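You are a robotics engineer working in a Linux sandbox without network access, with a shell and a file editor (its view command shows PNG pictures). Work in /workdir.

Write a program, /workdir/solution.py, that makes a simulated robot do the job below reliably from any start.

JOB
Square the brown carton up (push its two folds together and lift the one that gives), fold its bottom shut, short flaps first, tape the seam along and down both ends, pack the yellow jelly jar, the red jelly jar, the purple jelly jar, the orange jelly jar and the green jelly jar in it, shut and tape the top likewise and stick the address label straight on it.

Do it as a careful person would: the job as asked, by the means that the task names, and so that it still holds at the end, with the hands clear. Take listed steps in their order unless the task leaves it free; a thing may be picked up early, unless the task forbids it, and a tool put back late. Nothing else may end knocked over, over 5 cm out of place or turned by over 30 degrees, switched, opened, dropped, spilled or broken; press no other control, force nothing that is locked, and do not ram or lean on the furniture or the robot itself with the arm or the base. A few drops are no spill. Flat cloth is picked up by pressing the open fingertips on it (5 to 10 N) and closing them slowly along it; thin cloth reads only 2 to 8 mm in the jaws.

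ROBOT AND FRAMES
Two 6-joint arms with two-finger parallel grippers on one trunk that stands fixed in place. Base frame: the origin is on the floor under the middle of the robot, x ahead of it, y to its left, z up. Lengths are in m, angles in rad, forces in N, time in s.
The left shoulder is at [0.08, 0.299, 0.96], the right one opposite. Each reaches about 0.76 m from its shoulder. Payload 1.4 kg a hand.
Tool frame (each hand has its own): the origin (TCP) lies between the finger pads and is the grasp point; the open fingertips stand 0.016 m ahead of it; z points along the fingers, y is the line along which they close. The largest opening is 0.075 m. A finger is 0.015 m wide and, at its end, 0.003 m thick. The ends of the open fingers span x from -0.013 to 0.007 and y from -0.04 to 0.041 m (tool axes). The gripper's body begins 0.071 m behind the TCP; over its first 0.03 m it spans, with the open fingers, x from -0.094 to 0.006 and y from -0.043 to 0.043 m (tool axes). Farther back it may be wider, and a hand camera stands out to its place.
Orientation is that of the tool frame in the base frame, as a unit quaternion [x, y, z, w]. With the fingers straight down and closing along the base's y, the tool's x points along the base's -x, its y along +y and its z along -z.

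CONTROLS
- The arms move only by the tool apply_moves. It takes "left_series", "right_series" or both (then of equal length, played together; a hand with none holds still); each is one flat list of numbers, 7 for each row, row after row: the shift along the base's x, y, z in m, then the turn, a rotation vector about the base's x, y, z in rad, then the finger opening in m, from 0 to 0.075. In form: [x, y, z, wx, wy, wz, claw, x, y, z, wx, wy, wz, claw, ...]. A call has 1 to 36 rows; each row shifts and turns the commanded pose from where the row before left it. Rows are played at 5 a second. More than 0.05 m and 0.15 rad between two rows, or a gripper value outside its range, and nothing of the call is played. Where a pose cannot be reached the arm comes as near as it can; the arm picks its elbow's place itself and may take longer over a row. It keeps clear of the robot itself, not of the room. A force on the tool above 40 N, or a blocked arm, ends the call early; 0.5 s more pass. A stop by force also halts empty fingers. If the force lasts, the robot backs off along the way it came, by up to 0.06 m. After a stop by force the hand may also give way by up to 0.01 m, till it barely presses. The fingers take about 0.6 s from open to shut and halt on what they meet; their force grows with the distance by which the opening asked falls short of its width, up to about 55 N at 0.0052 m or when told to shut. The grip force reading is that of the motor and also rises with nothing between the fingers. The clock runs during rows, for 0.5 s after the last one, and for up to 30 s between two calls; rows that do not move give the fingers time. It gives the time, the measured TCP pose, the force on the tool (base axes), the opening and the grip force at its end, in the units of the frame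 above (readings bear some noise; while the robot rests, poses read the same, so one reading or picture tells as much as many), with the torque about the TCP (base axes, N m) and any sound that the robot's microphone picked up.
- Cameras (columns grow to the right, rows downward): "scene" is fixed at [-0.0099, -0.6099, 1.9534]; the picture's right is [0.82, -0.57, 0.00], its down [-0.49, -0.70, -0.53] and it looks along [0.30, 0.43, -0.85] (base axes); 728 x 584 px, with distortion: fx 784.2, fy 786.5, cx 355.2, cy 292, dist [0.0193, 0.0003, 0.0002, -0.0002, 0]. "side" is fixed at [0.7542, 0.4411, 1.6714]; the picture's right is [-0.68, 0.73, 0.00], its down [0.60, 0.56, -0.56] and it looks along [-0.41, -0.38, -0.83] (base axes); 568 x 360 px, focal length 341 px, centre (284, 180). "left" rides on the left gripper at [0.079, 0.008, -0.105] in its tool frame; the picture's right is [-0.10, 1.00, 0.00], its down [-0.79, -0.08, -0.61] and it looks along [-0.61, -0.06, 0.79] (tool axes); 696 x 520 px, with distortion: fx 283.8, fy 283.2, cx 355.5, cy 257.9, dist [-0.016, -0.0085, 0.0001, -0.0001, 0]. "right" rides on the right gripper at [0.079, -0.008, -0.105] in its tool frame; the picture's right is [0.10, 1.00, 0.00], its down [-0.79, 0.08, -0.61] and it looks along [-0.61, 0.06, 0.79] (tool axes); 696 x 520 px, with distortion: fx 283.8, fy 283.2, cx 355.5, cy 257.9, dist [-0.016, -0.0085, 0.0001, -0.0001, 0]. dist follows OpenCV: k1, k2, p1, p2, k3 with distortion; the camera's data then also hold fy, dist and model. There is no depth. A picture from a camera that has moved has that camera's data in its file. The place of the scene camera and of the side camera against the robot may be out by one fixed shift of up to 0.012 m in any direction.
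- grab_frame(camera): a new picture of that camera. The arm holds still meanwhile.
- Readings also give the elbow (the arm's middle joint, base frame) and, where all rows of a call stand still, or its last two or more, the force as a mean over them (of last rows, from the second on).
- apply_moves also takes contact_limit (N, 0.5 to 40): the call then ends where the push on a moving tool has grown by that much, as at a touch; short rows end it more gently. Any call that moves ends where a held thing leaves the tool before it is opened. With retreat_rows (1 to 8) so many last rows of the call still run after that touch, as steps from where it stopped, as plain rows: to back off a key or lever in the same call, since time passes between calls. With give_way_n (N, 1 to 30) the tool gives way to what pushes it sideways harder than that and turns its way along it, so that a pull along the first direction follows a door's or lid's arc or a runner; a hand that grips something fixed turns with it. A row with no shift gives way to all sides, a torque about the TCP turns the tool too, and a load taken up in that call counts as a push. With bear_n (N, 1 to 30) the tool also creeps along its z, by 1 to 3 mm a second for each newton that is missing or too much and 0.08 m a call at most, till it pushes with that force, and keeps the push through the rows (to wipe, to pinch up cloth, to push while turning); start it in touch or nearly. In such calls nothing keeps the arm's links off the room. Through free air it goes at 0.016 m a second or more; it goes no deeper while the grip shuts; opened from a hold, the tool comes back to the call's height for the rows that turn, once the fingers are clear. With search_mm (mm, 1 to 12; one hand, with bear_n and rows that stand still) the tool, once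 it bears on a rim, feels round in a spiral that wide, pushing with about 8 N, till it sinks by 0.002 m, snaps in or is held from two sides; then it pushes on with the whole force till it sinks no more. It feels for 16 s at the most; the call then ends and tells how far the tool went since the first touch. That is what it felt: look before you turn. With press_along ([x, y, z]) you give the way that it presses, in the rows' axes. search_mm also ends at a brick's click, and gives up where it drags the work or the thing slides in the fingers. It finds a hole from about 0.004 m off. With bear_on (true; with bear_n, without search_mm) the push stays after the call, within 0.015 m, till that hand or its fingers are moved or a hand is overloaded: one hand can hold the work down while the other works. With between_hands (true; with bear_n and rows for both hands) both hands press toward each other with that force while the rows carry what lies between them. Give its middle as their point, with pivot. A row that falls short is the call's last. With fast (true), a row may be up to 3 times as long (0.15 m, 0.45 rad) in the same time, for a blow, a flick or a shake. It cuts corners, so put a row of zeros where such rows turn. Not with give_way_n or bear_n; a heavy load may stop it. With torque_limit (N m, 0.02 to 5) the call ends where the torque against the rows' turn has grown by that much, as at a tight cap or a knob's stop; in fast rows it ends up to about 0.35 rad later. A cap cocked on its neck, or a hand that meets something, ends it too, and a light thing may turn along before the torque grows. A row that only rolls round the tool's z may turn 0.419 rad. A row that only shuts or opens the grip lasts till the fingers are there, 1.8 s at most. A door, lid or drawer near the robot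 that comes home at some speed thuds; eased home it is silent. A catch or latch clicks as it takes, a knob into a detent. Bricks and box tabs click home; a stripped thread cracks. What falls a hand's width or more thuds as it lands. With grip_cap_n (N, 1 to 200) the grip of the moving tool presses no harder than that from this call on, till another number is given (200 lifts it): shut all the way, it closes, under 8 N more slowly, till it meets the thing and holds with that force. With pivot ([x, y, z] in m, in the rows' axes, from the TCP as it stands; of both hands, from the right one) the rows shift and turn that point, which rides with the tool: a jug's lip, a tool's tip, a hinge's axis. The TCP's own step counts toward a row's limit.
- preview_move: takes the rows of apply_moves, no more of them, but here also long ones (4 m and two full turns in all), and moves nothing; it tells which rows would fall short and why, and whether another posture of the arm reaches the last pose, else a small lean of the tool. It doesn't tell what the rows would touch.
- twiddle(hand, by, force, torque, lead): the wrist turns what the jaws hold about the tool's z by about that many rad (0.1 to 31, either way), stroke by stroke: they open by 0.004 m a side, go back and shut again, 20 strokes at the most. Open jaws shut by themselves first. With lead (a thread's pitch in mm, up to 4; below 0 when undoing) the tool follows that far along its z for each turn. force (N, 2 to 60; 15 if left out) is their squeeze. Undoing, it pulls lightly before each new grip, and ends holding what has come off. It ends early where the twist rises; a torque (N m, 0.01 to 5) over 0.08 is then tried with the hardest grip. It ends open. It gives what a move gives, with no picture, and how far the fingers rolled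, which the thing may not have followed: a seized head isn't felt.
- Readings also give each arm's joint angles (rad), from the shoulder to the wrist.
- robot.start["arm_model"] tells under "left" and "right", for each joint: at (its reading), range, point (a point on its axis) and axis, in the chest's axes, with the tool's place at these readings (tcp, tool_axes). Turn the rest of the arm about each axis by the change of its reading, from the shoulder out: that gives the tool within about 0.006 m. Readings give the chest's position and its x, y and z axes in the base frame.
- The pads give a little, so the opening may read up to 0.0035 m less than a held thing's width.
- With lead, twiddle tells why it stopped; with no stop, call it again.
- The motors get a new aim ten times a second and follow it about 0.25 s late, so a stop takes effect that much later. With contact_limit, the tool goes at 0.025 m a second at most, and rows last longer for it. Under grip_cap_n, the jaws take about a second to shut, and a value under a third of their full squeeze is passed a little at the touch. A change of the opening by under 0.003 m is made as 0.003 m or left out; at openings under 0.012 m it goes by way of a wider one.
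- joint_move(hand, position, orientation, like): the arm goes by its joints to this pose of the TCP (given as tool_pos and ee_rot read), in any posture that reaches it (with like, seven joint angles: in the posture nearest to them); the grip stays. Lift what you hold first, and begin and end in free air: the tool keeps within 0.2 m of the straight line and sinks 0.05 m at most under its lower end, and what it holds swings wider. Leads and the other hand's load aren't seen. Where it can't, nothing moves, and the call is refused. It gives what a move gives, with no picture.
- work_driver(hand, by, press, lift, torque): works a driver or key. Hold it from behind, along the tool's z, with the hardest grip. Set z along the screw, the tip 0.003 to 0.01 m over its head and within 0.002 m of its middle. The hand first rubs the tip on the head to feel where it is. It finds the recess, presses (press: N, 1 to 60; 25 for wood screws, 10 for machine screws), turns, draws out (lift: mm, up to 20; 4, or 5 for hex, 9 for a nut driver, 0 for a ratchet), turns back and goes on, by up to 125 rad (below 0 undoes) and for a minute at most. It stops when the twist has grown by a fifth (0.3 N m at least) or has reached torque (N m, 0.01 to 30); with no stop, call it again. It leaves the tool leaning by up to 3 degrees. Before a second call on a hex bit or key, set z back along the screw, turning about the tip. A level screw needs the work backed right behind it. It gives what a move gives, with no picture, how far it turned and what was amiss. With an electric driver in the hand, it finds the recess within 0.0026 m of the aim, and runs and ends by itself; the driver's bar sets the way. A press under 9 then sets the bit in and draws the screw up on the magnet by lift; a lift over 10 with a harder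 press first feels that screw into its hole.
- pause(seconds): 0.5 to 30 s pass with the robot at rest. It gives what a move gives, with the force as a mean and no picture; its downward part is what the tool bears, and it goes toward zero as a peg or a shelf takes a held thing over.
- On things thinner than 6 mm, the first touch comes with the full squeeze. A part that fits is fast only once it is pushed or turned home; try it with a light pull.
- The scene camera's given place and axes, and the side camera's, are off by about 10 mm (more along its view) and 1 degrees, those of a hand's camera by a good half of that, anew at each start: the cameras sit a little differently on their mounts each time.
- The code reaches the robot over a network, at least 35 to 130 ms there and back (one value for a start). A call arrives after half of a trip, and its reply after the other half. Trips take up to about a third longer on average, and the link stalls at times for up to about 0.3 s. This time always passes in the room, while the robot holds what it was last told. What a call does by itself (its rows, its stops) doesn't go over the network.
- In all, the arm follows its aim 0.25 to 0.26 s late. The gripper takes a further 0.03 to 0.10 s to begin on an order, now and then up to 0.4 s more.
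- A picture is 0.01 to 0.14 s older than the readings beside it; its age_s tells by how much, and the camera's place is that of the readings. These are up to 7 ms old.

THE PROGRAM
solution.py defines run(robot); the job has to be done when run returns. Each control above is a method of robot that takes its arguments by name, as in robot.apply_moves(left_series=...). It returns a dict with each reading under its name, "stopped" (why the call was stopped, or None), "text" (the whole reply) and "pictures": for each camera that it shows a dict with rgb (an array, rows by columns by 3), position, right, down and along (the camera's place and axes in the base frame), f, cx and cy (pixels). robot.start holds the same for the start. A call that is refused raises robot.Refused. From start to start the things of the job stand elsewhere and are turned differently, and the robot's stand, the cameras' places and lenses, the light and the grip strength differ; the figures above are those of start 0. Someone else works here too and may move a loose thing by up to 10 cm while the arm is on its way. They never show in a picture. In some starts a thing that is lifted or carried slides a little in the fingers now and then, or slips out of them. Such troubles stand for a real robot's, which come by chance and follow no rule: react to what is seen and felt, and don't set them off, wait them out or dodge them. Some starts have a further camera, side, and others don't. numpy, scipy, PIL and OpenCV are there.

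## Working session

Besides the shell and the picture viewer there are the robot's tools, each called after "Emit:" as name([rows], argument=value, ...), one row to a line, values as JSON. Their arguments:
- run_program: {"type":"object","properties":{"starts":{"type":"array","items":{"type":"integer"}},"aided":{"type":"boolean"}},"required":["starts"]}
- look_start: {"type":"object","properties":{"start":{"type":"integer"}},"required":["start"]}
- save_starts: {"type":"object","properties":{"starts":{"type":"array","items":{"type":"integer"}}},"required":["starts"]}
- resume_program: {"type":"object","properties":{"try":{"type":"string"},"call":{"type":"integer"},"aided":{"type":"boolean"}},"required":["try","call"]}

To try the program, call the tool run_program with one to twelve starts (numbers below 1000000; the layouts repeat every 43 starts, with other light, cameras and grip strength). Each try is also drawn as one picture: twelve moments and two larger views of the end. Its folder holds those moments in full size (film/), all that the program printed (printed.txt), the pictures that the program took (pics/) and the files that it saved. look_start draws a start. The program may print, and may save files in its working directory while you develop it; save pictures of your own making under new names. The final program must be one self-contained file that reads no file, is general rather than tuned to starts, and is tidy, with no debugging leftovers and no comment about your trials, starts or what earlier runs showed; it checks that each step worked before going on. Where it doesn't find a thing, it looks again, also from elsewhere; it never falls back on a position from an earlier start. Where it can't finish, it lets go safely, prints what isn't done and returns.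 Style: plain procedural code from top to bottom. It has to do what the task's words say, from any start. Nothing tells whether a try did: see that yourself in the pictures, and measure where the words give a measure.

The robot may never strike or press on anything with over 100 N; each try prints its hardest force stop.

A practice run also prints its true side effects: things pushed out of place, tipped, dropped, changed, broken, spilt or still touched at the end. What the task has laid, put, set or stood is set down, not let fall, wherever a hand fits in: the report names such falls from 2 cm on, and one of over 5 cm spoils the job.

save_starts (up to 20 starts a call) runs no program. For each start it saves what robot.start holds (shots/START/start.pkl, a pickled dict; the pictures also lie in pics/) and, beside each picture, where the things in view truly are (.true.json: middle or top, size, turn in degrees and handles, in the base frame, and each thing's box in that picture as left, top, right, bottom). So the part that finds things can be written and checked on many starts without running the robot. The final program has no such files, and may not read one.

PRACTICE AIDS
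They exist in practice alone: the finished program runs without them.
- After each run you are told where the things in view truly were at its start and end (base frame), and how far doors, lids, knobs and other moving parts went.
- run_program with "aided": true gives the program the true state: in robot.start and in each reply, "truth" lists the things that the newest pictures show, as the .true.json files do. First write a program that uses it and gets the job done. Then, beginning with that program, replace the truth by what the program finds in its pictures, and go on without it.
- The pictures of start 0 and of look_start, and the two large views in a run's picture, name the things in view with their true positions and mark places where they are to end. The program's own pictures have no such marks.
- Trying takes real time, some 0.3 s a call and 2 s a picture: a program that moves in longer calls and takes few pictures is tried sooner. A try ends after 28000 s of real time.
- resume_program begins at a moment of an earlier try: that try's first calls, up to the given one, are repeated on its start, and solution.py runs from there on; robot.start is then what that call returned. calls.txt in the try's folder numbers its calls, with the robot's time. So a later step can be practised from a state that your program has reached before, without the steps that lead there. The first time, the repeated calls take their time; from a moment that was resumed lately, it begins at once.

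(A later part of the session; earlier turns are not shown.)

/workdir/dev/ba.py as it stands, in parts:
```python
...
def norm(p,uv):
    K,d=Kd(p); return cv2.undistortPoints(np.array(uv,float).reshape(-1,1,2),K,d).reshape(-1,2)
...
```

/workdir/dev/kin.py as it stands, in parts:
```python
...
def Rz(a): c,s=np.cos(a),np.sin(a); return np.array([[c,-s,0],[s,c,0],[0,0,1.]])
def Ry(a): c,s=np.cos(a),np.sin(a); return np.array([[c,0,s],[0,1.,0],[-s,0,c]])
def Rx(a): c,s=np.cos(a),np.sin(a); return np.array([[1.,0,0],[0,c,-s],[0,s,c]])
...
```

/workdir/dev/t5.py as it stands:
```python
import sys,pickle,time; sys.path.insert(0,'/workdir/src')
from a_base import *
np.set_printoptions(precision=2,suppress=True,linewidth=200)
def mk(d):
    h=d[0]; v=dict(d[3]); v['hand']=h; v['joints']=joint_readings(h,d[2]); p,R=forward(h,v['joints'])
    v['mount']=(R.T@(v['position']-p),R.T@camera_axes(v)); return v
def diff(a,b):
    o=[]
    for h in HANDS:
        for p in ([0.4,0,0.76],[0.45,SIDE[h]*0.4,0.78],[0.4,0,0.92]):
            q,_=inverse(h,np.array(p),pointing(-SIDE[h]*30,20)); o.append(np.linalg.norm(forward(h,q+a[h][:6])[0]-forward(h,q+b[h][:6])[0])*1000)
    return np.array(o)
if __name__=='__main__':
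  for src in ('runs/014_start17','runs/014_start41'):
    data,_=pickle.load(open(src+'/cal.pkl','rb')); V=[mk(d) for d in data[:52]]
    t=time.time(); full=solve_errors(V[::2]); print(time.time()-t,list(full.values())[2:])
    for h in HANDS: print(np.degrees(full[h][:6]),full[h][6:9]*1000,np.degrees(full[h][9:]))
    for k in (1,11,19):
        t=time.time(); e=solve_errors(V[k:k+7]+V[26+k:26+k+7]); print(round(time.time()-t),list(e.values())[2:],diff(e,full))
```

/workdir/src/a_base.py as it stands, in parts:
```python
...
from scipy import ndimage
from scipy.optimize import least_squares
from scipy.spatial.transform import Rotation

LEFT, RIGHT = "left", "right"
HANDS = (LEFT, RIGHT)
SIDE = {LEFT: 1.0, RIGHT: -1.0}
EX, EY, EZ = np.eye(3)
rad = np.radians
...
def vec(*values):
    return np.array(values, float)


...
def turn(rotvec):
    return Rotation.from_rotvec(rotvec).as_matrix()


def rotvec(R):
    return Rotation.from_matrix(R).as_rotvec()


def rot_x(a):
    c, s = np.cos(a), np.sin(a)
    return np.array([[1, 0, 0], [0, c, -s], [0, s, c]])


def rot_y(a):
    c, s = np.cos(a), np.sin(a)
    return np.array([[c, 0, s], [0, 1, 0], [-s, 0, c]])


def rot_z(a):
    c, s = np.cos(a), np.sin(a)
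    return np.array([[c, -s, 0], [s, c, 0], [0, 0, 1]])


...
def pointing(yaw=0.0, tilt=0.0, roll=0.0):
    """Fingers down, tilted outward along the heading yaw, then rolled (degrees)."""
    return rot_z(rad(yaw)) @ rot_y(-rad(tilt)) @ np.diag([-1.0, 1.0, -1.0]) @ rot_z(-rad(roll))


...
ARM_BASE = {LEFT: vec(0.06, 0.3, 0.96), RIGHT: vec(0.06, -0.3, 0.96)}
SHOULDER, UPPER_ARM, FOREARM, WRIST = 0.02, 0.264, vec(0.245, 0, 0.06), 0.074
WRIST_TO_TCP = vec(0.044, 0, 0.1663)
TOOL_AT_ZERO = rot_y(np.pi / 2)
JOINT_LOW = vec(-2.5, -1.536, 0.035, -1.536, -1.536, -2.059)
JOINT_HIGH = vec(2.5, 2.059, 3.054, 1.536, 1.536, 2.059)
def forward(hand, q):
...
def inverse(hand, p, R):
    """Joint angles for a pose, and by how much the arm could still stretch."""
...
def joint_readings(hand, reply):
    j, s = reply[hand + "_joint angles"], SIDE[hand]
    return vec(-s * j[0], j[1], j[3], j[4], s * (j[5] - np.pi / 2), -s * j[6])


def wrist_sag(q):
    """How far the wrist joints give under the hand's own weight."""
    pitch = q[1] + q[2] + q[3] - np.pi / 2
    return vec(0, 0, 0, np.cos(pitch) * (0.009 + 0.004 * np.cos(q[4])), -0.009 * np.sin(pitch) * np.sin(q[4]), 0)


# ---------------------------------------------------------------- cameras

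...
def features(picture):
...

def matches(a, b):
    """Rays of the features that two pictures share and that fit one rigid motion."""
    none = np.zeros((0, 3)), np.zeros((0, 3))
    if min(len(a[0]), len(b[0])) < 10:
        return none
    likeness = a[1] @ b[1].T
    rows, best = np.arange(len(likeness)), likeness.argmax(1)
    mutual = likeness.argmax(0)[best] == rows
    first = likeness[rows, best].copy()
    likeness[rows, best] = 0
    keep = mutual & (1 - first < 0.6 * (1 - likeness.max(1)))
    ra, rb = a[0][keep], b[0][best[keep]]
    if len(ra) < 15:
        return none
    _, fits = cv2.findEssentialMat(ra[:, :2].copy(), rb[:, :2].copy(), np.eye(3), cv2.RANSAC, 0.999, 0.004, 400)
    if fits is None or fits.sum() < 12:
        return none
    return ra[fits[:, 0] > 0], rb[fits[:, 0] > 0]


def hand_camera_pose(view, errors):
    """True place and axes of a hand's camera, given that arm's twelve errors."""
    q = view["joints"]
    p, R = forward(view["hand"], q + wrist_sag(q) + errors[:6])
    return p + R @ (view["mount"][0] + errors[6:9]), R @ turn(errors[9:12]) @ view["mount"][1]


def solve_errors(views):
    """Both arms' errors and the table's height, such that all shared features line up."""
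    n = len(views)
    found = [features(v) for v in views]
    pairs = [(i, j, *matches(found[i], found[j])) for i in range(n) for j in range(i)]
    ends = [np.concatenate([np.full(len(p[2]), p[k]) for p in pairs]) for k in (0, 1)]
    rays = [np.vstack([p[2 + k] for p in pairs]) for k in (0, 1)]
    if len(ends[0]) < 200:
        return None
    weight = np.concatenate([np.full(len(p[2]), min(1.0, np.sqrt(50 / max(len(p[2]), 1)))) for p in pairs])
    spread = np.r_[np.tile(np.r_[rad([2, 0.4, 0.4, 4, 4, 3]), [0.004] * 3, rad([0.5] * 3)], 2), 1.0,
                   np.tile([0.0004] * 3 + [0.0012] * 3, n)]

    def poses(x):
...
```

```bash
cd /workdir && cat dev/gauge.py; python3 - <<'EOF'
s=open('src/a_base.py').read()
i=s.index('def matches')
s=s[:i]+'''def matches(a, b):
    """Index pairs of the features that two pictures share and that fit one rigid motion."""
    if min(len(a[0]), len(b[0])) < 10:
        return []
    likeness = a[1] @ b[1].T
    rows, best = np.arange(len(likeness)), likeness.argmax(1)
    mutual = likeness.argmax(0)[best] == rows
    first = likeness[rows, best].copy()
    likeness[rows, best] = 0
    keep = np.flatnonzero(mutual & (1 - first < 0.6 * (1 - likeness.max(1))))
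    if len(keep) < 15:
        return []
    _, fits = cv2.findEssentialMat(a[0][keep, :2], b[0][best[keep], :2], np.eye(3), cv2.RANSAC, 0.999, 0.003, 400)
    if fits is None or fits.sum() < 12:
        return []
    return [(k, best[k]) for k in keep[fits[:, 0] > 0]]


def tracks(views):
    """For each feature seen in several views: its ray in each view, and which views show it."""
    found = [features(v) for v in views]
    first = np.cumsum([0] + [len(f[0]) for f in found])
    links = np.array([(first[i] + a, first[j] + b) for i in range(len(views)) for j in range(i)
                      for a, b in matches(found[i], found[j])], int).reshape(-1, 2)
    count, track = connected_components(coo_matrix((np.ones(len(links)), links.T), (first[-1], first[-1])), False)
    view = np.repeat(np.arange(len(views)), np.diff(first))
    rays, seen = np.ones((count, len(views), 3)), np.zeros((count, len(views)), int)
    rays[track, view] = np.vstack([f[0] for f in found])
    np.add.at(seen, (track, view), 1)
    keep = (seen.max(1) == 1) & (seen.sum(1) >= 2)
    return rays[keep], seen[keep] > 0


def hand_camera_pose(view, errors):
    """True place and axes of a hand's camera, given that arm's twelve errors."""
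    q = view["joints"]
    p, R = forward(view["hand"], q + sag(q) + errors[:6])
    return p + R @ (view["mount"][0] + errors[6:9]), R @ turn(errors[9:12]) @ view["mount"][1]


def solve_errors(views):
    """Bundle adjustment: the joint offsets and camera mounts under which all shared features line up."""
    n = len(views)
    rays, seen = tracks(views)
    spread = np.r_[np.tile(np.r_[rad([2, 0.2, 0.2, 4, 4, 3]), [0.004] * 3, rad([0.5] * 3)], 2),
                   np.tile([0.0003] * 3 + [0.001] * 3, n)]

    def poses(x):
        out = [hand_camera_pose(v, x[:12] if v["hand"] == LEFT else x[12:24]) for v in views]
        own = x[24:].reshape(n, 6)
        return np.array([c for c, _ in out]) + own[:, :3], turn(own[:, 3:]) @ np.array([A for _, A in out])

    x = np.zeros(len(spread))
    for step, scale in enumerate(np.repeat([20, 8, 3, 1.5, 1.0, 0.7, 0.7], 4)):
        place, axes = poses(x)
        if step <= 16 and step % 4 == 0:
            d = np.einsum("nij,pnj->pni", axes, rays / np.linalg.norm(rays, axis=2, keepdims=True))
            across = (np.eye(3) - d[..., None] * d[..., None, :]) * seen[..., None, None]
            points = np.linalg.solve(across.sum(1) + 1e-9 * np.eye(3), (across @ place[..., None]).sum(1))[..., 0]
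        offset = points[:, None] - place
        local = np.einsum("nji,pnj->pni", axes, offset)
        depth = np.maximum(local[..., 2:], 0.05)
        miss = 284 * (local[..., :2] / depth - rays[..., :2])
        size = np.linalg.norm(miss, axis=2)
        ahead = ~(seen & (local[..., 2] < 0.08)).any(1, keepdims=True)
        w = seen * ahead / np.hypot(scale, size)
        by_point = 284 * (w[..., None] / depth)[..., None] * (
            axes.transpose(0, 2, 1)[:, :2] - (local[..., :2] / depth)[..., None] * axes[:, None, :, 2])
        by_pose = np.concatenate([-by_point, np.cross(by_point, offset[:, :, None])], 3)
        miss *= w[..., None]
        slack = np.linalg.inv(np.einsum("pnki,pnkj->pij", by_point, by_point) + 0.25 * np.eye(3))
        shared = np.einsum("pnki,pnkj->pnij", by_pose, by_point).reshape(len(rays), 6 * n, 3)
        pull = np.einsum("pnki,pnk->pi", by_point, miss)
        H = block_diag(*np.einsum("pnki,pnkj->nij", by_pose, by_pose)) - np.tensordot(shared @ slack, shared, ([0, 2], [0, 2]))
        g = np.einsum("pnki,pnk->ni", by_pose, miss).ravel() - np.einsum("pai,pi->a", shared @ slack, pull)
        chain = np.eye(6 * n, len(x), 24)
        for k in range(24):
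            p, A = poses(x + 1e-5 * (np.arange(len(x)) == k))
            chain[:, k] = np.column_stack([p - place, rotvec(A @ axes.transpose(0, 2, 1))]).ravel() / 1e-5
        H = chain.T @ H @ chain + np.diag(spread ** -2)
        dx = -np.linalg.solve(H, chain.T @ g + x / spread ** 2)
        x += dx
        points -= np.einsum("pij,pj->pi", slack, pull + np.einsum("pai,a->pi", shared, chain @ dx))
    fits = seen & ahead & (size < 1.0)
    return {LEFT: x[:12], RIGHT: x[12:24]}, np.linalg.inv(H)[:24, :24], points[fits.sum(1) >= 3]
'''
s=s.replace('wrist_sag','sag').replace("return vec(0, 0, 0, np.cos(pitch)","return vec(0, 0.002, 0.0068, np.cos(pitch)")
s=s.replace("from scipy.optimize","from scipy.linalg import block_diag\nfrom scipy.optimize").replace("from scipy.spatial.tr","from scipy.sparse import coo_matrix\nfrom scipy.sparse.csgraph import connected_components\nfrom scipy.spatial.tr")
open('src/a_base.py','w').write(s)
t=open('dev/t5.py').read()
t=t[:t.index("if __name__")]+'''def sig(C):
    o=[]
    for k,h in enumerate(HANDS):
        q,_=inverse(h,vec(0.42,0,0.76),pointing(-SIDE[h]*30,20)); J=np.column_stack([(forward(h,q+1e-5*d)[0]-forward(h,q)[0])/1e-5 for d in np.eye(6)])
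        o+=list(np.sqrt(np.diag(J@C[12*k:12*k+6,12*k:12*k+6]@J.T))*1000)
    return np.array(o)
def levels(X):
    X=X[(X[:,0]<0.75)&(X[:,0]>0.25)]; h,b=np.histogram(X[:,2],np.arange(0.72,0.83,0.001)); h=ndimage.gaussian_filter1d(h*1.0,1)
    return [(round(float(b[i])+0.0005,4),int(h[i])) for i in range(1,len(h)-1) if h[i]>h[i-1] and h[i]>=h[i+1] and h[i]>1.5]
if __name__=='__main__':
  for src in ('runs/014_start17','runs/014_start41'):
    data,_=pickle.load(open(src+'/cal.pkl','rb')); V=[mk(d) for d in data[:52]]
    t=time.time(); full,C,X=solve_errors(V[::2]); print(time.time()-t,len(X),sig(C),levels(X))
    for h in HANDS: print(np.degrees(full[h][:6]),full[h][6:9]*1000,np.degrees(full[h][9:]))
    for k in (1,11,19):
        t=time.time(); e,C,X=solve_errors(V[k:k+7]+V[26+k:26+k+7]); print(round(time.time()-t),len(X),diff(e,full),sig(C),levels(X))
'''
open('dev/t5.py','w').write(t)
EOF
python3 dev/t5.py
```

```text
import sys; sys.path.insert(0,'/workdir/dev'); sys.path.insert(0,'/workdir')
from cam import *; from kin import *; import pickle, lay
np.set_printoptions(precision=3,suppress=True,linewidth=200)
src=sys.argv[1]; s=int(src.split('start')[1])
data,_=pickle.load(open(src+'/cal.pkl','rb')); C,R,X,cnt=pickle.load(open(src+'/ba.pkl','rb'))
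T=lay.things(s); J=np.array([t['centre'][:2] for t in T if t['name']=='jelly jar']); cc=[t for t in T if t['name']=='brown carton'][0]['centre']
def pic(i): p=dict(data[i][3]); p['position']=C[i]; p['right'],p['down'],p['along']=R[i]; return p
def apply(sc,Q,t):
    global C,R,X
    C=sc*C@Q.T+t; X=sc*X@Q.T+t; R=R@Q.T
rng=np.random.default_rng(0)
for it in range(4):
    P=X[(X[:,0]>0.28)&(X[:,0]<1.0)&(abs(X[:,1])<0.6)&(abs(X[:,2]-0.74)<0.05)&((abs(X[:,1]-cc[1]+0.075)>0.2)|(abs(X[:,0]-cc[0])>0.14))]
    best=None
    for k in range(2000):
        a=P[rng.choice(len(P),3,replace=False)]; n=np.cross(a[1]-a[0],a[2]-a[0]); n/=np.linalg.norm(n)*np.sign(n[2])
        m=abs((P-a[0])@n)<0.0015
        if n[2]>0.98 and (best is None or m.sum()>best.sum()): best=m
    c=P[best].mean(0); n=np.linalg.svd(P[best]-c)[2][2]; n*=np.sign(n[2]); Q=Rot.from_rotvec(np.cross(n,[0,0,1])).as_matrix()
    apply(1,Q,np.r_[c[:2],0.74]-Q@c)
    found=[];ims=[]
    for j in J:
        st=[]
        for i in range(len(data)):
            if cnt[i]<40 or data[i][0] not in('left','right'): continue
            p=pic(i); v=np.r_[j,0.805]-C[i]
            if v@R[i][2]<0.1 or -v[2]/np.linalg.norm(v)<0.55: continue
            uv=proj(p,np.r_[j,0.805])[0]
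            if not(40<uv[0]<650 and 40<uv[1]<230 or (40<uv[1]<330 and (40<uv[0]<130 or 570<uv[0]<650))): continue
            st.append(topview(p,0.805,(j[0]-0.06,j[0]+0.06),(j[1]-0.06,j[1]+0.06),0.0005)[:240,:240].astype(np.float32))
        if not st: found.append([np.nan]*2); continue
        G=0
        for t in st:
            t=cv2.GaussianBlur(t,(0,0),1.5); g=np.sqrt((cv2.Sobel(t,-1,1,0)**2+cv2.Sobel(t,-1,0,1)**2).sum(2)); G=G+np.minimum(g,60)
        yy,xx=np.mgrid[-60:61,-60:61]; ker=np.exp(-(np.hypot(xx,yy)-50)**2/4).astype(np.float32); ker-=ker.mean()
        sc=cv2.matchTemplate(G.astype(np.float32),ker,cv2.TM_CCORR); r,c_=np.unravel_index(sc.argmax(),sc.shape)
        found.append([j[0]+0.06-(r+60)*0.0005,j[1]+0.06-(c_+60)*0.0005]); ims.append(np.median(st,0).astype(np.uint8))
    F=np.array(found); ok=~np.isnan(F[:,0]); a=F[ok]@[1,1j]; b=J[ok]@[1,1j]
    k=((b-b.mean())*np.conj(a-a.mean())).sum()/(abs(a-a.mean())**2).sum(); t=b.mean()-k*a.mean()
    print(best.sum(),len(P),'scale',abs(k),'rot',np.degrees(np.angle(k)),'res',(abs(k*a+t-b)*1000).round(1))
    apply(abs(k),Rz(np.angle(k)),np.array([t.real,t.imag,0.74*(1-abs(k))]))
Image.fromarray(np.hstack(ims)).save('/workdir/v/m.png')
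pickle.dump((C,R,X,cnt),open(src+'/ba2.pkl','wb'))
for i,d in enumerate(data):
    if cnt[i]<40 or d[2] is None: continue
    h=d[0]; q=geo(h,d[2][h+'_joint angles']); Rr=Rot.from_matrix(axes(d[3])).as_matrix(); E=R[i].T@Rr
    tcp=C[i]+E@(np.array(d[2][h+'_tool_pos'])-d[3]['position'])
    if i%3==0: print(h[0],q.round(2),'rot',np.degrees(Rz(-q[0])@Rot.from_matrix(E).as_rotvec()).round(1),'tcp',(Rz(-q[0])@(tcp-d[2][h+'_tool_pos'])*1000).round())
31.94136142730713 406 [0.4  0.61 0.57 0.39 0.6  0.67] [(0.7355, 2), (0.7435, 5), (0.7645, 2), (0.7685, 1), (0.8065, 6)]
[ 1.34  0.39 -0.11 -0.97  2.05  1.58] [-1.74  1.2   3.98] [0.3  0.06 0.  ]
[ 1.48 -0.04  0.23 -5.96  1.54 -3.65] [ 2.32 -3.14 -0.22] [-0.   -0.08 -0.01]
10 120 [2.71 2.53 2.82 1.07 1.27 0.98] [0.71 1.02 0.99 0.76 1.03 1.11] [(0.7435, 4), (0.7635, 1)]
10 126 [3.99 3.54 4.11 2.48 2.32 2.56] [0.61 0.8  1.   0.56 0.81 0.98] []
10 181 [6.72 5.97 6.96 2.62 2.61 2.53] [0.69 1.04 0.89 0.73 1.02 0.92] [(0.7435, 2), (0.8095, 1)]
29.10032296180725 416 [0.41 0.62 0.58 0.42 0.61 0.72] [(0.7455, 10), (0.8065, 3)]
[ 0.36  0.53 -0.03  1.9   0.62  0.85] [6.3  3.04 2.87] [-0.55 -0.17 -0.06]
[ 1.9   0.05 -0.03  0.39 -3.84 -0.02] [-4.85  3.71  1.21] [ 0.01  0.37 -0.11]
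9 131 [2.38 2.21 2.51 2.36 2.09 2.29] [0.77 1.11 1.   0.83 1.19 1.31] [(0.7435, 5)]
13 78 [2.84 2.5  3.02 0.7  0.57 0.67] [0.57 0.84 0.96 0.61 0.87 1.05] []
13 173 [3.6  3.2  3.73 2.   1.93 1.79] [0.61 0.94 0.85 0.68 0.93 0.99] [(0.8085, 4)]
```

```bash
cd /workdir && for s in 17 41; do python3 dev/gauge.py runs/014_start$s | head -4; done; python3 dev/fit.py runs/014_start17 runs/014_start41
```

```text
19 151 scale 1.016792738184936 rot 0.7008087055704383 res [2.2 3.6 4.  7.5 7.4]
18 144 scale 0.976071105765215 rot -1.2154764784606535 res [0.6 0.2 0.6 6.1 5.7]
17 123 scale 1.014441983773346 rot 0.32905317526229283 res [0.9 0.2 0.6 1.6 1.6]
18 132 scale 0.994807661774299 rot 0.05717973807022763 res [0.9 1.2 0.8 2.1 2.1]
22 139 scale 1.0255794083467968 rot -1.6757180528996727 res [ 8.7  9.1  1.2 26.8 26.3]
21 171 scale 0.9763012355113535 rot 1.5110765848923253 res [13.8 10.7 15.8 19.6 20.9]
50 248 scale 1.016236036208023 rot -2.471746538649802 res [10.9 14.  19.1  1.3]
58 271 scale 0.9703097308190236 rot 0.943330897930987 res [ 7.6 13.6 22.1  7.4 10.6]
runs/014_start17 mode 0 rms mm 0.67 deg 0.15 gauge [ 0.62 -1.84  1.65] [ 9.83 10.55 -3.39  8.39] flex [0. 0. 0. 0. 0. 0.]
   dq [ 1.36  0.37  0.32 -0.72  2.2   0.3 ] mount [-2.12  3.63  3.44] [ 0.28 -0.03  1.33] play [-0.  0.  0. -0.  0.  0.]
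   dq [ 1.56  0.35  0.42 -5.83  1.38 -1.07] mount [ 1.46 -8.48 -1.71] [-0.08 -0.15 -2.56] play [0. 0. 0. 0. 0. 0.]
runs/014_start17 mode 1 rms mm 0.63 deg 0.12 gauge [ 0.63 -1.65  1.66] [ 9.62 10.7  -4.69  8.38] flex [-0.    0.03  0.02  0.43  1.01  0.  ]
   dq [ 1.39  0.19  0.32 -0.93  2.12 -0.05] mount [-2.24  4.33  3.75] [0.31 0.05 1.68] play [-0.  0. -0.  0. -0.  0.]
   dq [ 1.57  0.14  0.38 -6.    1.48 -0.87] mount [ 1.31 -9.02 -1.09] [-0.06 -0.08 -2.71] play [-0.  0.  0.  0. -0.  0.]
runs/014_start17 mode 2 rms mm 0.62 deg 0.11 gauge [ 0.64 -1.65  1.67] [ 9.58 10.72 -4.83  8.34] flex [0.   0.03 0.01 0.29 0.66 0.  ]
   dq [ 1.38  0.1   0.21 -1.05  2.1  -0.04] mount [-2.26  4.35  3.74] [0.28 0.03 1.65] play [-0.    0.1   0.21  0.17  0.08 -0.  ]
   dq [ 1.57  0.07  0.24 -6.07  1.48 -0.63] mount [ 1.23 -9.52 -1.09] [-0.07 -0.09 -2.96] play [0.   0.07 0.24 0.12 0.06 0.  ]
runs/014_start41 mode 0 rms mm 0.63 deg 0.15 gauge [-0.38  0.93  0.53] [-4.49  6.59 -4.31  3.16] flex [0. 0. 0. 0. 0. 0.]
   dq [ 0.47  0.42  0.39  2.24  0.7  -1.97] mount [5.7  9.66 1.61] [-0.61 -0.32  2.82] play [ 0. -0.  0.  0. -0.  0.]
   dq [ 2.11  0.12  0.35  0.52 -4.11 -2.  ] mount [-5.34  7.85 -0.02] [-0.15  0.3   2.05] play [0. 0. 0. 0. 0. 0.]
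runs/014_start41 mode 1 rms mm 0.59 deg 0.11 gauge [-0.36  1.08  0.54] [-4.59  6.68 -5.56  3.16] flex [-0.    0.03 -0.    0.5   1.11  0.  ]
   dq [ 0.5   0.22  0.46  2.02  0.61 -2.27] mount [ 5.6  10.36  2.07] [-0.59 -0.24  3.11] play [0. 0. 0. 0. 0. 0.]
   dq [ 2.11 -0.09  0.4   0.3  -4.01 -1.53] mount [-5.43  6.81  0.73] [-0.13  0.4   1.6 ] play [-0. -0. -0. -0. -0. -0.]
runs/014_start41 mode 2 rms mm 0.57 deg 0.1 gauge [-0.36  1.07  0.54] [-4.58  6.73 -5.67  3.17] flex [0.   0.03 0.01 0.28 0.61 0.  ]
   dq [ 0.51  0.12  0.22  1.94  0.6  -1.89] mount [5.69 9.52 2.04] [-0.6  -0.25  2.75] play [0.   0.12 0.22 0.17 0.12 0.  ]
   dq [ 2.12 -0.03  0.19  0.17 -4.02 -1.39] mount [-5.45  6.52  0.7 ] [-0.13  0.36  1.48] play [-0.   -0.03  0.19  0.21  0.03  0.  ]/workdir/dev/gauge.py:16: RuntimeWarning: invalid value encountered in divide
  a=P[rng.choice(len(P),3,replace=False)]; n=np.cross(a[1]-a[0],a[2]-a[0]); n/=np.linalg.norm(n)*np.sign(n[2])
```

```bash
cd /workdir && cat > dev/ba3.py <<'EOF'
import sys,pickle,time,os; sys.path.insert(0,'/workdir/src'); sys.path.insert(0,'/workdir/dev')
from a_base import *
from t5 import mk,levels
import kin
def grav(h,q):
    psi,q1,q3,q4,phi,rho=q; Rz,Ry,Rx=rot_z,rot_y,rot_x
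    A0=Rz(psi); S=ARM_BASE[h]+A0@[0.02,0,0]; A1=A0@Ry(q1); E=S+A1@[0,0,0.264]; A2=A1@Ry(q3-np.pi/2); P4=E+A2@[0.245,0,0.06]
    A3=A2@Ry(q4); W=P4+A3@[0.074,0,0]; A4=A3@Rz(phi); R=A4@Rx(rho)@TOOL_AT_ZERO
    P=[ARM_BASE[h],S,E,P4,W,W]; Ax=[EZ,A0[:,1],A0[:,1],A0[:,1],A3[:,2],A4[:,0]]
    ms=[(1,1.4,(P[1]+P[2])/2),(2,1.0,(P[2]+P[3])/2),(3,0.47,P[4]),(4,0.4,P[4]),(5,0.7,P[4]+R@[0,0,0.07])]
    return np.array([sum(m*np.cross(c-P[j],[0,0,-9.81])@Ax[j] for l,m,c in ms if l>=j) for j in range(6)])
def load(src):
    data,_=pickle.load(open(src+'/cal.pkl','rb')); V=[mk(d) for d in data[:52]]
    if not os.path.exists(src+'/tr.pkl'): pickle.dump(tracks(V),open(src+'/tr.pkl','wb'))
    for k,v in enumerate(V): v['g']=grav(v['hand'],v['joints']); v['dir']=np.sign(v['joints']-V[k-1]['joints'])
    return V,*pickle.load(open(src+'/tr.pkl','rb'))
def fwd(h,q,G):
    # G: 7 frames x 6 geometric errors
    def T(p,A,g): return p+A@g[:3],A@turn(g[3:])
    p,A=T(ARM_BASE[h],np.eye(3),G[0]); A=A@rot_z(q[0]); p,A=T(p+A[:,0]*SHOULDER,A,G[1])
    A=A@rot_y(q[1]); p,A=T(p+A[:,2]*UPPER_ARM,A,G[2]); A=A@rot_y(q[2]-np.pi/2); p,A=T(p+A@FOREARM,A,G[3])
    A=A@rot_y(q[3]); p,A=T(p+A[:,0]*WRIST,A,G[4]); A=A@rot_z(q[4]); p,A=T(p,A,G[5]); R=A@rot_x(q[5])@TOOL_AT_ZERO
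    return p+R@WRIST_TO_TCP,R
def solve(V,rays,seen,model,spread0,own=(0.0003,0.001),x0=None,scales=(20,8,3,1.5,1.0,0.7,0.7),fs=1.0):
    n=len(V); m=len(spread0); spread=np.r_[spread0,np.tile([own[0]]*3+[own[1]]*3,n)]; rays=rays*[fs,fs,1]
    def poses(x):
        out=[model(v,x) for v in V]; o=x[m:].reshape(n,6)
        return np.array([c for c,_ in out])+o[:,:3],turn(o[:,3:])@np.array([A for _,A in out])
    x=np.zeros(len(spread))
    if x0 is not None: x[:len(x0)]=x0
    for step,scale in enumerate(np.repeat(scales,3)):
        place,axes=poses(x)
        if step==0 or scale>1 and step%3==0:
            d=np.einsum("nij,pnj->pni",axes,rays/np.linalg.norm(rays,axis=2,keepdims=True))
            across=(np.eye(3)-d[...,None]*d[...,None,:])*seen[...,None,None]
            points=np.linalg.solve(across.sum(1)+1e-9*np.eye(3),(across@place[...,None]).sum(1))[...,0]
        offset=points[:,None]-place; local=np.einsum("nji,pnj->pni",axes,offset); depth=np.maximum(local[...,2:],0.05)
        miss=284*(local[...,:2]/depth-rays[...,:2]); size=np.linalg.norm(miss,axis=2)
        ahead=~(seen&(local[...,2]<0.08)).any(1,keepdims=True); w=seen*ahead/np.hypot(scale,size)
        bp=284*(w[...,None]/depth)[...,None]*(axes.transpose(0,2,1)[:,:2]-(local[...,:2]/depth)[...,None]*axes[:,None,:,2])
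        bq=np.concatenate([-bp,np.cross(bp,offset[:,:,None])],3); miss*=w[...,None]
        slack=np.linalg.inv(np.einsum("pnki,pnkj->pij",bp,bp)+0.25*np.eye(3))
        sh=np.einsum("pnki,pnkj->pnij",bq,bp).reshape(len(rays),6*n,3); pull=np.einsum("pnki,pnk->pi",bp,miss)
        H=block_diag(*np.einsum("pnki,pnkj->nij",bq,bq))-np.tensordot(sh@slack,sh,([0,2],[0,2]))
        g=np.einsum("pnki,pnk->ni",bq,miss).ravel()-np.einsum("pai,pi->a",sh@slack,pull)
        if step%3==0:
          chain=np.eye(6*n,len(x),m)
          for k in range(m):
            p,A=poses(x+1e-5*(np.arange(len(x))==k)); chain[:,k]=np.column_stack([p-place,rotvec(A@axes.transpose(0,2,1))]).ravel()/1e-5
        H=chain.T@H@chain+np.diag(spread**-2); dx=-np.linalg.solve(H,chain.T@g+x/spread**2); x+=dx
        points-=np.einsum("pij,pj->pi",slack,pull+np.einsum("pai,a->pi",sh,chain@dx))
    fits=seen&ahead&(size<1.0); cost=(np.log1p(np.minimum(size,3)**2/0.49)*seen).sum()
    o=x[m:].reshape(n,6)
    print('cost %.0f prior %.0f own %.2fmm %.3fdeg med %.2f'%(cost,((x/spread)**2).sum(),o[:,:3].std()*1000,np.degrees(o[:,3:].std()),np.median(size[fits])),levels(points[fits.sum(1)>=3]))
    return x[:m],np.sqrt(np.diag(np.linalg.inv(H)))[:m],points[fits.sum(1)>=3],poses(x)
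base=np.tile(np.r_[rad([2,0.5,0.5,4,4,3]),[0.004]*3,rad([0.5]*3)],2)
def cam(v,e,q,G=None):
    p,R=forward(v['hand'],q) if G is None else fwd(v['hand'],q,G); return p+R@(v['mount'][0]+e[6:9]),R@turn(e[9:12])@v['mount'][1]
E=lambda v,x:x[:12] if v['hand']==LEFT else x[12:24]
def m0(v,x): e=E(v,x); return cam(v,e,v['joints']+sag(v['joints'])+e[:6])
def m1(v,x): e=E(v,x); return cam(v,e,v['joints']+e[:6]+x[24:30]*v['g']+x[30:36]*np.tanh(v['g']/0.03)+x[36:42]*v['dir'])
def m2(v,x): e=E(v,x); k=24+36*(v['hand']==RIGHT); return cam(v,e,v['joints']+sag(v['joints'])+e[:6],x[k:k+36].reshape(6,6))
if __name__=='__main__':
    V,rays,seen=load(sys.argv[1]); k=seen.sum(1)>=3; rays,seen=rays[k],seen[k]; print(len(rays))
    x,s,X,P=solve(V,rays,seen,m0,base); print(np.degrees(x[:6]),np.degrees(x[12:18]))
    kw=dict(x0=x,scales=(3,1.5,0.7,0.7))
    for fs in (0.99,1.01): solve(V,rays,seen,m0,base,fs=fs,**kw)
    y,s,X,P=solve(V,rays,seen,m1,np.r_[base,[0.01]*6,[0.003]*12],**kw); print(np.degrees(y[:6]),np.degrees(y[12:18]),np.degrees(y[24:]).reshape(3,6),np.degrees(s[24:]).reshape(3,6),sep='\n')
    y,s,X,P=solve(V,rays,seen,m2,np.r_[base,np.tile([0.002]*3+[0.005]*3,12)],**kw); print(np.degrees(y[:6]),np.degrees(y[12:18]),(y[24:].reshape(12,6)*([1000]*3+[57]*3)),sep='\n')
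EOF
export OMP_NUM_THREADS=1; (python3 dev/ba3.py runs/014_start17 > /tmp/a.txt 2>&1 & python3 dev/ba3.py runs/014_start41 > /tmp/b.txt 2>&1; wait); cat /tmp/a.txt /tmp/b.txt
```

```text
1503
cost 5665 prior 512 own 0.26mm 0.090deg med 0.29 [(0.7315, 5), (0.7425, 8), (0.7545, 3), (0.7655, 3), (0.7715, 2), (0.7815, 2), (0.8065, 22)]
[ 1.47  0.49 -0.08 -0.98  2.08  1.6 ] [ 1.55  0.31  0.04 -6.04  1.53 -3.65]
cost 5957 prior 589 own 0.28mm 0.097deg med 0.31 [(0.7275, 3), (0.7315, 5), (0.7395, 5), (0.7425, 8), (0.7545, 3), (0.7645, 2), (0.7715, 2), (0.7805, 2), (0.8065, 21)]
cost 5980 prior 520 own 0.26mm 0.091deg med 0.30 [(0.7315, 4), (0.7345, 4), (0.7365, 4), (0.7415, 8), (0.7545, 2), (0.7625, 1), (0.7665, 3), (0.7705, 1), (0.7735, 1), (0.7815, 2), (0.8065, 21)]
cost 5597 prior 144 own 0.18mm 0.041deg med 0.28 [(0.7335, 5), (0.7405, 6), (0.7435, 8), (0.7555, 2), (0.7665, 3), (0.7735, 1), (0.7815, 2), (0.8075, 23)]
[ 1.4   0.32  0.05 -0.88  2.04  1.59]
[ 1.59  0.24  0.14 -6.01  1.52 -3.6 ]
[[ 0.    0.03  0.04  0.25  0.79  0.  ]
 [ 0.    0.07  0.02  0.12  0.05  0.  ]
 [-0.14 -0.    0.   -0.   -0.02 -0.04]]
[[0.57 0.01 0.03 0.06 0.14 0.57]
 [0.17 0.16 0.16 0.02 0.02 0.17]
 [0.01 0.01 0.01 0.01 0.01 0.01]]
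cost 5616 prior 384 own 0.21mm 0.078deg med 0.28 [(0.7295, 3), (0.7345, 4), (0.7435, 8), (0.7565, 3), (0.7645, 2), (0.7665, 2), (0.7695, 2), (0.7735, 2), (0.7825, 2), (0.8075, 24)]
[ 1.29  0.28 -0.08 -0.89  1.97  1.64]
[ 1.5   0.3  -0.01 -6.13  1.42 -3.8 ]
[[ 0.27 -1.91 -0.5   0.05 -0.03  0.03]
 [-1.87 -0.12 -0.5  -0.14  0.09  0.03]
 [ 1.25 -0.12  2.08  0.19 -0.03  0.16]
 [ 0.6  -0.12  0.4  -0.08 -0.    0.03]
 [ 1.21 -0.12 -0.85 -0.   -0.03  0.01]
 [ 0.52  0.45 -0.85  0.01  0.15  0.01]
 [-0.27  1.91  0.5   0.05  0.03  0.03]
 [-1.94  0.15  0.5   0.04  0.1   0.03]
 [ 1.08  0.15  0.31  0.07 -0.   -0.15]
 [ 0.18  0.16 -0.26  0.05 -0.03 -0.02]
 [-0.59  0.16 -0.45  0.09 -0.04  0.01]
 [-0.17 -0.06 -0.45 -0.03  0.25  0.01]]
1532
cost 4416 prior 487 own 0.24mm 0.089deg med 0.26 [(0.7335, 4), (0.7375, 4), (0.7455, 11), (0.7545, 2), (0.7615, 2), (0.7665, 1), (0.7705, 2), (0.8085, 13)]
[ 0.53  0.55 -0.1   1.97  0.59  0.93] [ 1.93  0.17 -0.25  0.43 -3.88 -0.  ]
cost 4741 prior 536 own 0.25mm 0.094deg med 0.29 [(0.7335, 4), (0.7395, 5), (0.7455, 11), (0.7555, 2), (0.7605, 2), (0.7675, 2), (0.7725, 1), (0.8075, 13)]
cost 4852 prior 508 own 0.25mm 0.090deg med 0.30 [(0.7335, 3), (0.7365, 4), (0.7455, 10), (0.7545, 3), (0.7615, 2), (0.7685, 2), (0.7825, 1), (0.8085, 12)]
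cost 4330 prior 158 own 0.16mm 0.045deg med 0.25 [(0.7345, 4), (0.7375, 5), (0.7465, 12), (0.7545, 2), (0.7605, 2), (0.7645, 1), (0.7675, 1), (0.7715, 1), (0.8085, 13)]
[0.5  0.42 0.19 2.   0.58 0.92]
[ 1.99  0.15  0.01  0.36 -3.89  0.06]
[[ 0.    0.03  0.01  0.26  0.51  0.  ]
 [ 0.    0.07  0.02  0.18  0.07  0.  ]
 [-0.13 -0.02  0.01 -0.   -0.04 -0.03]]
[[0.57 0.01 0.03 0.06 0.14 0.57]
 [0.17 0.16 0.16 0.02 0.02 0.17]
 [0.01 0.01 0.01 0.01 0.01 0.01]]
cost 4353 prior 369 own 0.19mm 0.078deg med 0.25 [(0.7355, 4), (0.7395, 5), (0.7475, 12), (0.7565, 2), (0.7635, 1), (0.7685, 1), (0.7715, 1), (0.7745, 2), (0.8095, 13)]
[ 0.39  0.16 -0.04  1.98  0.6   0.97]
[ 1.86  0.29 -0.09  0.24 -3.94 -0.11]
[[ 0.22 -1.36 -0.17 -0.04  0.19  0.01]
 [-1.06  0.18 -0.17 -0.07  0.05  0.01]
 [ 0.71  0.18  0.6   0.09 -0.01  0.17]
 [ 0.72  0.18  0.44 -0.12  0.01  0.04]
 [-0.68  0.17 -0.19  0.02  0.01  0.  ]
 [ 0.33  0.17 -0.19  0.01  0.14  0.  ]
 [-0.22  1.36  0.17  0.07 -0.19  0.04]
 [-1.14  0.1   0.17  0.16  0.09  0.04]
 [ 1.3   0.1   1.14  0.02 -0.03  0.  ]
 [ 0.19  0.1   0.39 -0.09  0.   -0.05]
 [-2.02  0.1  -0.31  0.08 -0.01 -0.02]
 [ 0.41 -0.04 -0.31 -0.    0.16 -0.02]]
```

```bash
cd /workdir && cat > /tmp/fr.py <<'EOF'
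import sys,pickle; sys.path.insert(0,'/workdir/src'); sys.path.insert(0,'/workdir/dev')
from a_base import *
from ba3 import grav
np.set_printoptions(precision=2,suppress=True,linewidth=200)
for src in ('runs/014_start17','runs/014_start41'):
  data,_=pickle.load(open(src+'/cal.pkl','rb')); H=pickle.load(open(src+'/hist.pkl','rb'))
  for h in HANDS:
    Q=[];C=[]
    for d in data[:52]:
        if d[0]!=h: continue
        cmd,_=pickle.loads(H[d[1]]); Q.append(joint_readings(h,d[2])); C.append(inverse(h,*cmd[h])[0])
    Q=np.array(Q);C=np.array(C); E=np.degrees(Q-C)[1:]; 
    Dd=[]
    for k in range(1,len(Q)):
        p0,R0=forward(h,C[k-1]); p1,R1=forward(h,C[k]); q=inverse(h,p0+(p1-p0)*0.9,turn(rotvec(R1@R0.T)*0.9)@R0)[0]; Dd.append(C[k]-q)
    Dd=np.array(Dd); G=np.array([grav(h,q) for q in Q[1:]])
    print(src,h)
    for j in range(6):
        A=np.c_[np.ones(len(E)),np.tanh(Dd[:,j]/0.005),G[:,j]]; c=np.linalg.lstsq(A,E[:,j],rcond=None)[0]
        print('  ',j,c,'std',E[:,j].std().round(2),'res',(E[:,j]-A@c).std().round(2))
    if h==LEFT: print(np.c_[E[:12],np.degrees(Dd[:12])])
EOF
python3 /tmp/fr.py
```

```text
runs/014_start17 left
   0 [ 0.2  -0.16  0.  ] std 0.25 res 0.2
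   1 [ 0.05 -0.36 -0.  ] std 0.5 res 0.37
   2 [-1.9  -0.29  0.35] std 0.6 res 0.52
   3 [ 0.6  -0.33 -0.69] std 0.43 res 0.35
   4 [-0.07 -0.34 -0.66] std 0.39 res 0.24
   5 [ 0.08 -0.3  -0.  ] std 0.39 res 0.25
[[  0.22  -0.38   0.58  -0.24  -0.28  -0.21  -5.42   2.09  -3.8    1.93   4.2    9.47]
 [  0.24  -0.53   0.25   0.18  -0.21   0.16  -0.35   0.99   0.53  -3.67   1.75  -1.1 ]
 [ -0.15   0.02  -0.07   0.19   0.31   0.36   2.1   -1.14   2.37   2.22  -0.59  -0.71]
 [ -0.07  -0.47   0.69  -0.09   0.29   0.14   0.06   3.41  -6.69   0.75  -0.61  -1.13]
 [  0.01  -0.19  -0.03   0.1    0.24   0.44   5.64   1.4   -1.16   1.21  -0.94  -5.65]
 [  0.09  -0.49   0.45   0.24   0.22  -0.17  -5.12   3.98  -3.49   0.2   -0.8    4.5 ]
 [ -0.01   0.23   0.19   0.08  -0.38  -0.25   3.64   0.29  -0.22  -4.45   0.99   5.64]
 [ -0.04   0.43  -0.22   0.31   0.24   0.4    0.48  -2.72  10.57 -10.48  -4.65 -13.21]
 [ -0.14   0.71  -0.54   0.29  -0.57   0.26   1.35  -2.92   2.1   -1.29   2.4   -0.28]
 [  0.1   -0.07  -0.13   0.27  -0.01  -0.36  -2.32   0.99  -2.14   3.79   2.67  13.41]
 [  0.08  -0.07  -0.02   0.27  -0.48   0.41   3.99   0.23  -1.51   2.86   1.22  -9.71]
 [  0.55  -0.65  -0.1    0.49  -0.02   0.15  -1.3    1.95   1.63  -3.6   -2.44   2.79]]
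runs/014_start17 right
   0 [-0.15 -0.25  0.  ] std 0.26 res 0.12
   1 [-0.47 -0.47  0.1 ] std 0.46 res 0.31
   2 [ 1.23 -0.26 -0.31] std 0.59 res 0.53
   3 [ 0.2  -0.15  0.23] std 0.41 res 0.36
   4 [ 0.15 -0.19  0.14] std 0.25 res 0.17
   5 [-0.09 -0.29  0.  ] std 0.32 res 0.14
runs/014_start41 left
   0 [ 0.1  -0.15  0.  ] std 0.26 res 0.22
   1 [ 0.   -0.44  0.02] std 0.51 res 0.32
   2 [-0.96 -0.37  0.17] std 0.56 res 0.42
   3 [ 0.32 -0.52 -0.32] std 0.54 res 0.29
   4 [-0.01 -0.32 -0.4 ] std 0.36 res 0.19
   5 [ 0.02 -0.34 -0.  ] std 0.41 res 0.23
[[  0.1   -0.27   0.35  -0.24  -0.28  -0.5   -5.42   2.09  -3.8    1.93   4.2    9.47]
 [ -0.1   -0.36  -0.15   0.46   0.02   0.16  -0.35   0.99   0.53  -3.67   1.75  -1.1 ]
 [ -0.44   0.02   0.39  -0.55   0.31   0.07   2.1   -1.14   2.37   2.22  -0.59  -0.71]
 [ -0.07  -0.58   0.69  -0.61   0.23   0.31   0.06   3.41  -6.69   0.75  -0.61  -1.13]
 [  0.01  -0.42   0.38  -0.24   0.13   0.33   5.64   1.4   -1.16   1.21  -0.94  -5.65]
 [  0.09  -0.72   0.68  -0.04   0.51  -0.46  -5.12   3.98  -3.49   0.2   -0.8    4.5 ]
 [ -0.24   0.12   0.13   0.48   0.02  -0.53   3.64   0.29  -0.22  -4.45   0.99   5.64]
 [ -0.21   0.54  -0.22   0.42   0.3    0.63   0.48  -2.72  10.57 -10.48  -4.65 -13.21]
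 [ -0.14   0.71  -0.72   0.7   -0.34   0.49   1.35  -2.92   2.1   -1.29   2.4   -0.28]
 [ -0.13  -0.29   0.28  -0.24  -0.01  -0.42  -2.32   0.99  -2.14   3.79   2.67  13.41]
 [  0.08   0.05   0.26  -0.25  -0.42   0.23   3.99   0.23  -1.51   2.86   1.22  -9.71]
 [  0.38  -0.48  -0.39   0.72   0.26  -0.02  -1.3    1.95   1.63  -3.6   -2.44   2.79]]
runs/014_start41 right
   0 [-0.08 -0.21  0.  ] std 0.24 res 0.15
   1 [-0.35 -0.54  0.09] std 0.56 res 0.38
   2 [ 0.85 -0.25 -0.27] std 0.65 res 0.6
   3 [ 0.47 -0.19  0.12] std 0.45 res 0.4
   4 [ 0.14 -0.29 -0.31] std 0.31 res 0.19
   5 [ 0.08 -0.3  -0.  ] std 0.35 res 0.19
```

```bash
cd /workdir && python3 - <<'EOF'
s=open('src/a_base.py').read()
i=s.index('def sag'); j=s.index('# ---------------------------------------------------------------- cameras')
s=s[:i]+'''def sag(q):
    """How far the links hang behind their motors under the arm's own weight."""
    forearm = q[1] + q[2] - np.pi / 2
    pitch = forearm + q[3]
    on_yaw = -0.48 * np.sin(pitch) * np.sin(q[4])
    on_pitch = np.cos(pitch) * (1.14 + 0.48 * np.cos(q[4]))
    on_elbow = on_pitch + 20.3 * (rot_y(forearm) @ FOREARM)[0]
    on_shoulder = on_elbow + 8.5 * np.sin(q[1])
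    return rad([0, 0.3 + 0.03 * on_shoulder, 0.15 + 0.025 * on_elbow, 0.25 * on_pitch + 0.15 * np.tanh(on_pitch / 0.03),
                0.65 * on_yaw + 0.06 * np.tanh(on_yaw / 0.03), 0])


'''+s[j:]
s=s.replace('q + sag(q) + errors[:6])','q + sag(q) + view["slack"] + errors[:6])')
open('src/a_base.py','w').write(s)
EOF
cat > /tmp/pick.py <<'EOF'
import sys,pickle; sys.path.insert(0,'/workdir/src'); sys.path.insert(0,'/workdir/dev')
from a_base import *
from t5 import mk
np.set_printoptions(precision=2,suppress=True,linewidth=200)
rng=np.random.default_rng(0)
data,_=pickle.load(open('runs/014_start17/cal.pkl','rb')); M={LEFT:mk(data[0])['mount'],RIGHT:mk(data[30])['mount']}
X=np.vstack([pickle.load(open(f'runs/014_start{s}/ba.pkl','rb'))[2] for s in (17,41)]); X=X[rng.choice(len(X),250,replace=False)]
print(np.histogram(np.linalg.norm(X-[0.4,0,1],axis=1),[0,0.3,0.5,0.8,1.2,2,5,100])[0])
def pose(h,c):
    s=SIDE[h]; x,y,z,tilt,lean,roll=c; p=vec(x,s*y,z); psi=np.arctan2(s*(y-0.3),x-0.06)
    return p,rot_z(psi)@rot_y(-rad(tilt))@rot_x(rad(s*lean))@np.diag([-1.,1,-1])@rot_z(rad(s*roll))
def ok(c):
    p,R=pose(LEFT,c); q,m=inverse(LEFT,p,R)
    if min((q-JOINT_LOW).min(),(JOINT_HIGH-q).min(),m*8)<0.12: return False
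    B=p+np.array([[0,0,0.016],[0.1,0,-0.11],[-0.09,0.07,-0.05],[-0.09,-0.07,-0.05],[-0.14,0,-0.2],[0,0,-0.2]])@R.T
    return B[:,2].min()>0.88 and B[:,0].max()<0.55 and B[:,1].min()>0.06 and (R@[-0.61,0,0.79])[2]<-0.4
C=[]
while len(C)<400:
    c=(rng.integers(24,52)/100,rng.integers(10,50)/100,rng.integers(90,112)/100,rng.integers(-2,11)*5,rng.integers(-8,9)*5,rng.integers(-9,10)*10)
    if ok(c): C.append(c)
def jac(h,c):
    q,_=inverse(h,*pose(h,c))
    def f(e,dX=0,o=np.zeros(6)):
        p,A=hand_camera_pose(dict(hand=h,joints=q,mount=M[h],slack=0),e); l=(X+dX-p-o[:3])@(turn(o[3:])@A); return l[:,:2]/l[:,2:]*284,l[:,2]
    u,z=f(np.zeros(12)); v=(z>0.1)&(abs(u[:,0])<340)&(abs(u[:,1])<250)&~((u[:,1]>-55)&(abs(u[:,0])<100+(u[:,1]+55)*0.85))
    v=v*(rng.random(len(X))<0.45)
    Je=np.zeros((len(X),2,24)); k=12*(h==RIGHT); Je[:,:,k:k+12]=np.stack([(f(d*1e-6)[0]-u)/1e-6 for d in np.eye(12)],2)
    Jx=np.stack([(f(np.zeros(12),d*1e-6)[0]-u)/1e-6 for d in np.eye(3)],2); Jo=np.stack([(f(np.zeros(12),0,d*1e-6)[0]-u)/1e-6 for d in np.eye(6)],2)
    w=v[:,None,None]/0.8; return Je*w,Jx*w
J=[]
for c in C:
    a=[jac(h,c) for h in HANDS]; Je=np.concatenate([x[0] for x in a],1); Jx=np.concatenate([x[1] for x in a],1)
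    J.append((np.einsum('pki,pkj->ij',Je,Je),np.einsum('pki,pkj->pij',Je,Jx),np.einsum('pki,pkj->pij',Jx,Jx)))
spread=np.tile(np.r_[rad([2,0.2,0.2,4,4,3]),[0.004]*3,rad([0.5]*3)],2)
T=[]
for k,h in enumerate(HANDS):
  for p,R in ((vec(0.42,0,0.76),pointing(-SIDE[h]*30,20)),(vec(0.45,0.3*SIDE[h],0.78),pointing(0,0,SIDE[h]*80))):
    q,_=inverse(h,p,R); t=np.zeros((6,24)); t[:3,12*k:12*k+6]=np.column_stack([(forward(h,q+1e-5*d)[0]-forward(h,q)[0])/1e-5 for d in np.eye(6)])
    t[3:,12*k+6:12*k+9]=np.eye(3); T.append(t)
T=np.vstack(T)
def score(I):
    A=sum(J[i][0] for i in I); W=sum(J[i][1] for i in I); V=sum(J[i][2] for i in I)+0.25*np.eye(3)
    H=A-np.tensordot(W@np.linalg.inv(V),W,([0,2],[0,2]))+np.diag(spread**-2); return np.sqrt(np.trace(T@np.linalg.solve(H,T.T))/8)*1000
I=list(range(8)); print(score(I))
for r in range(2):
    for k in range(8):
        I[k]=min((i for i in range(len(C)) if i not in I[:k]+I[k+1:]),key=lambda i:score(I[:k]+[i]+I[k+1:]))
    print(score(I))
for i in I: p,R=pose(LEFT,C[i]); print([float(x) for x in C[i]],R@[-0.61,0,0.79],inverse(LEFT,p,R)[0])
EOF
python3 /tmp/pick.py
```

```text
[ 12 116   5  52  30  35   0]
1.557759994379243
0.8983670654042646
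0.8947562528220797
[0.35, 0.24, 0.95, 35.0, -35.0, -90.0] [ 0.57 -0.07 -0.82] [ 0.31  0.02  2.24  0.69 -0.82 -0.94]
[0.51, 0.16, 1.04, 20.0, -5.0, 80.0] [ 0.14 -0.74 -0.65] [-0.37  0.55  0.91  1.33 -0.06  1.33]
[0.43, 0.34, 1.04, 30.0, -15.0, -50.0] [ 0.75  0.33 -0.57] [ 0.34  0.1   1.59  0.99 -0.37 -0.66]
[0.39, 0.14, 0.96, 10.0, -30.0, -70.0] [ 0.38 -0.07 -0.92] [-0.13  0.44  1.54  1.18 -0.55 -0.85]
[0.44, 0.25, 1.11, 25.0, -20.0, 90.0] [ 0.11 -0.87 -0.48] [-0.08  0.13  1.22  1.37 -0.37  1.62]
[0.29, 0.44, 0.91, 25.0, -15.0, 10.0] [ 0.89  0.18 -0.41] [ 0.69 -0.18  2.29  0.63 -0.32  0.32]
[0.24, 0.23, 0.93, 50.0, 25.0, 80.0] [ 0.68 -0.49 -0.54] [-1.22 -0.48  2.71  0.68  0.93  0.46]
[0.37, 0.27, 0.9, 25.0, -10.0, 70.0] [ 0.41 -0.74 -0.53] [-0.14 -0.12  2.32  0.51 -0.15  1.18]
```

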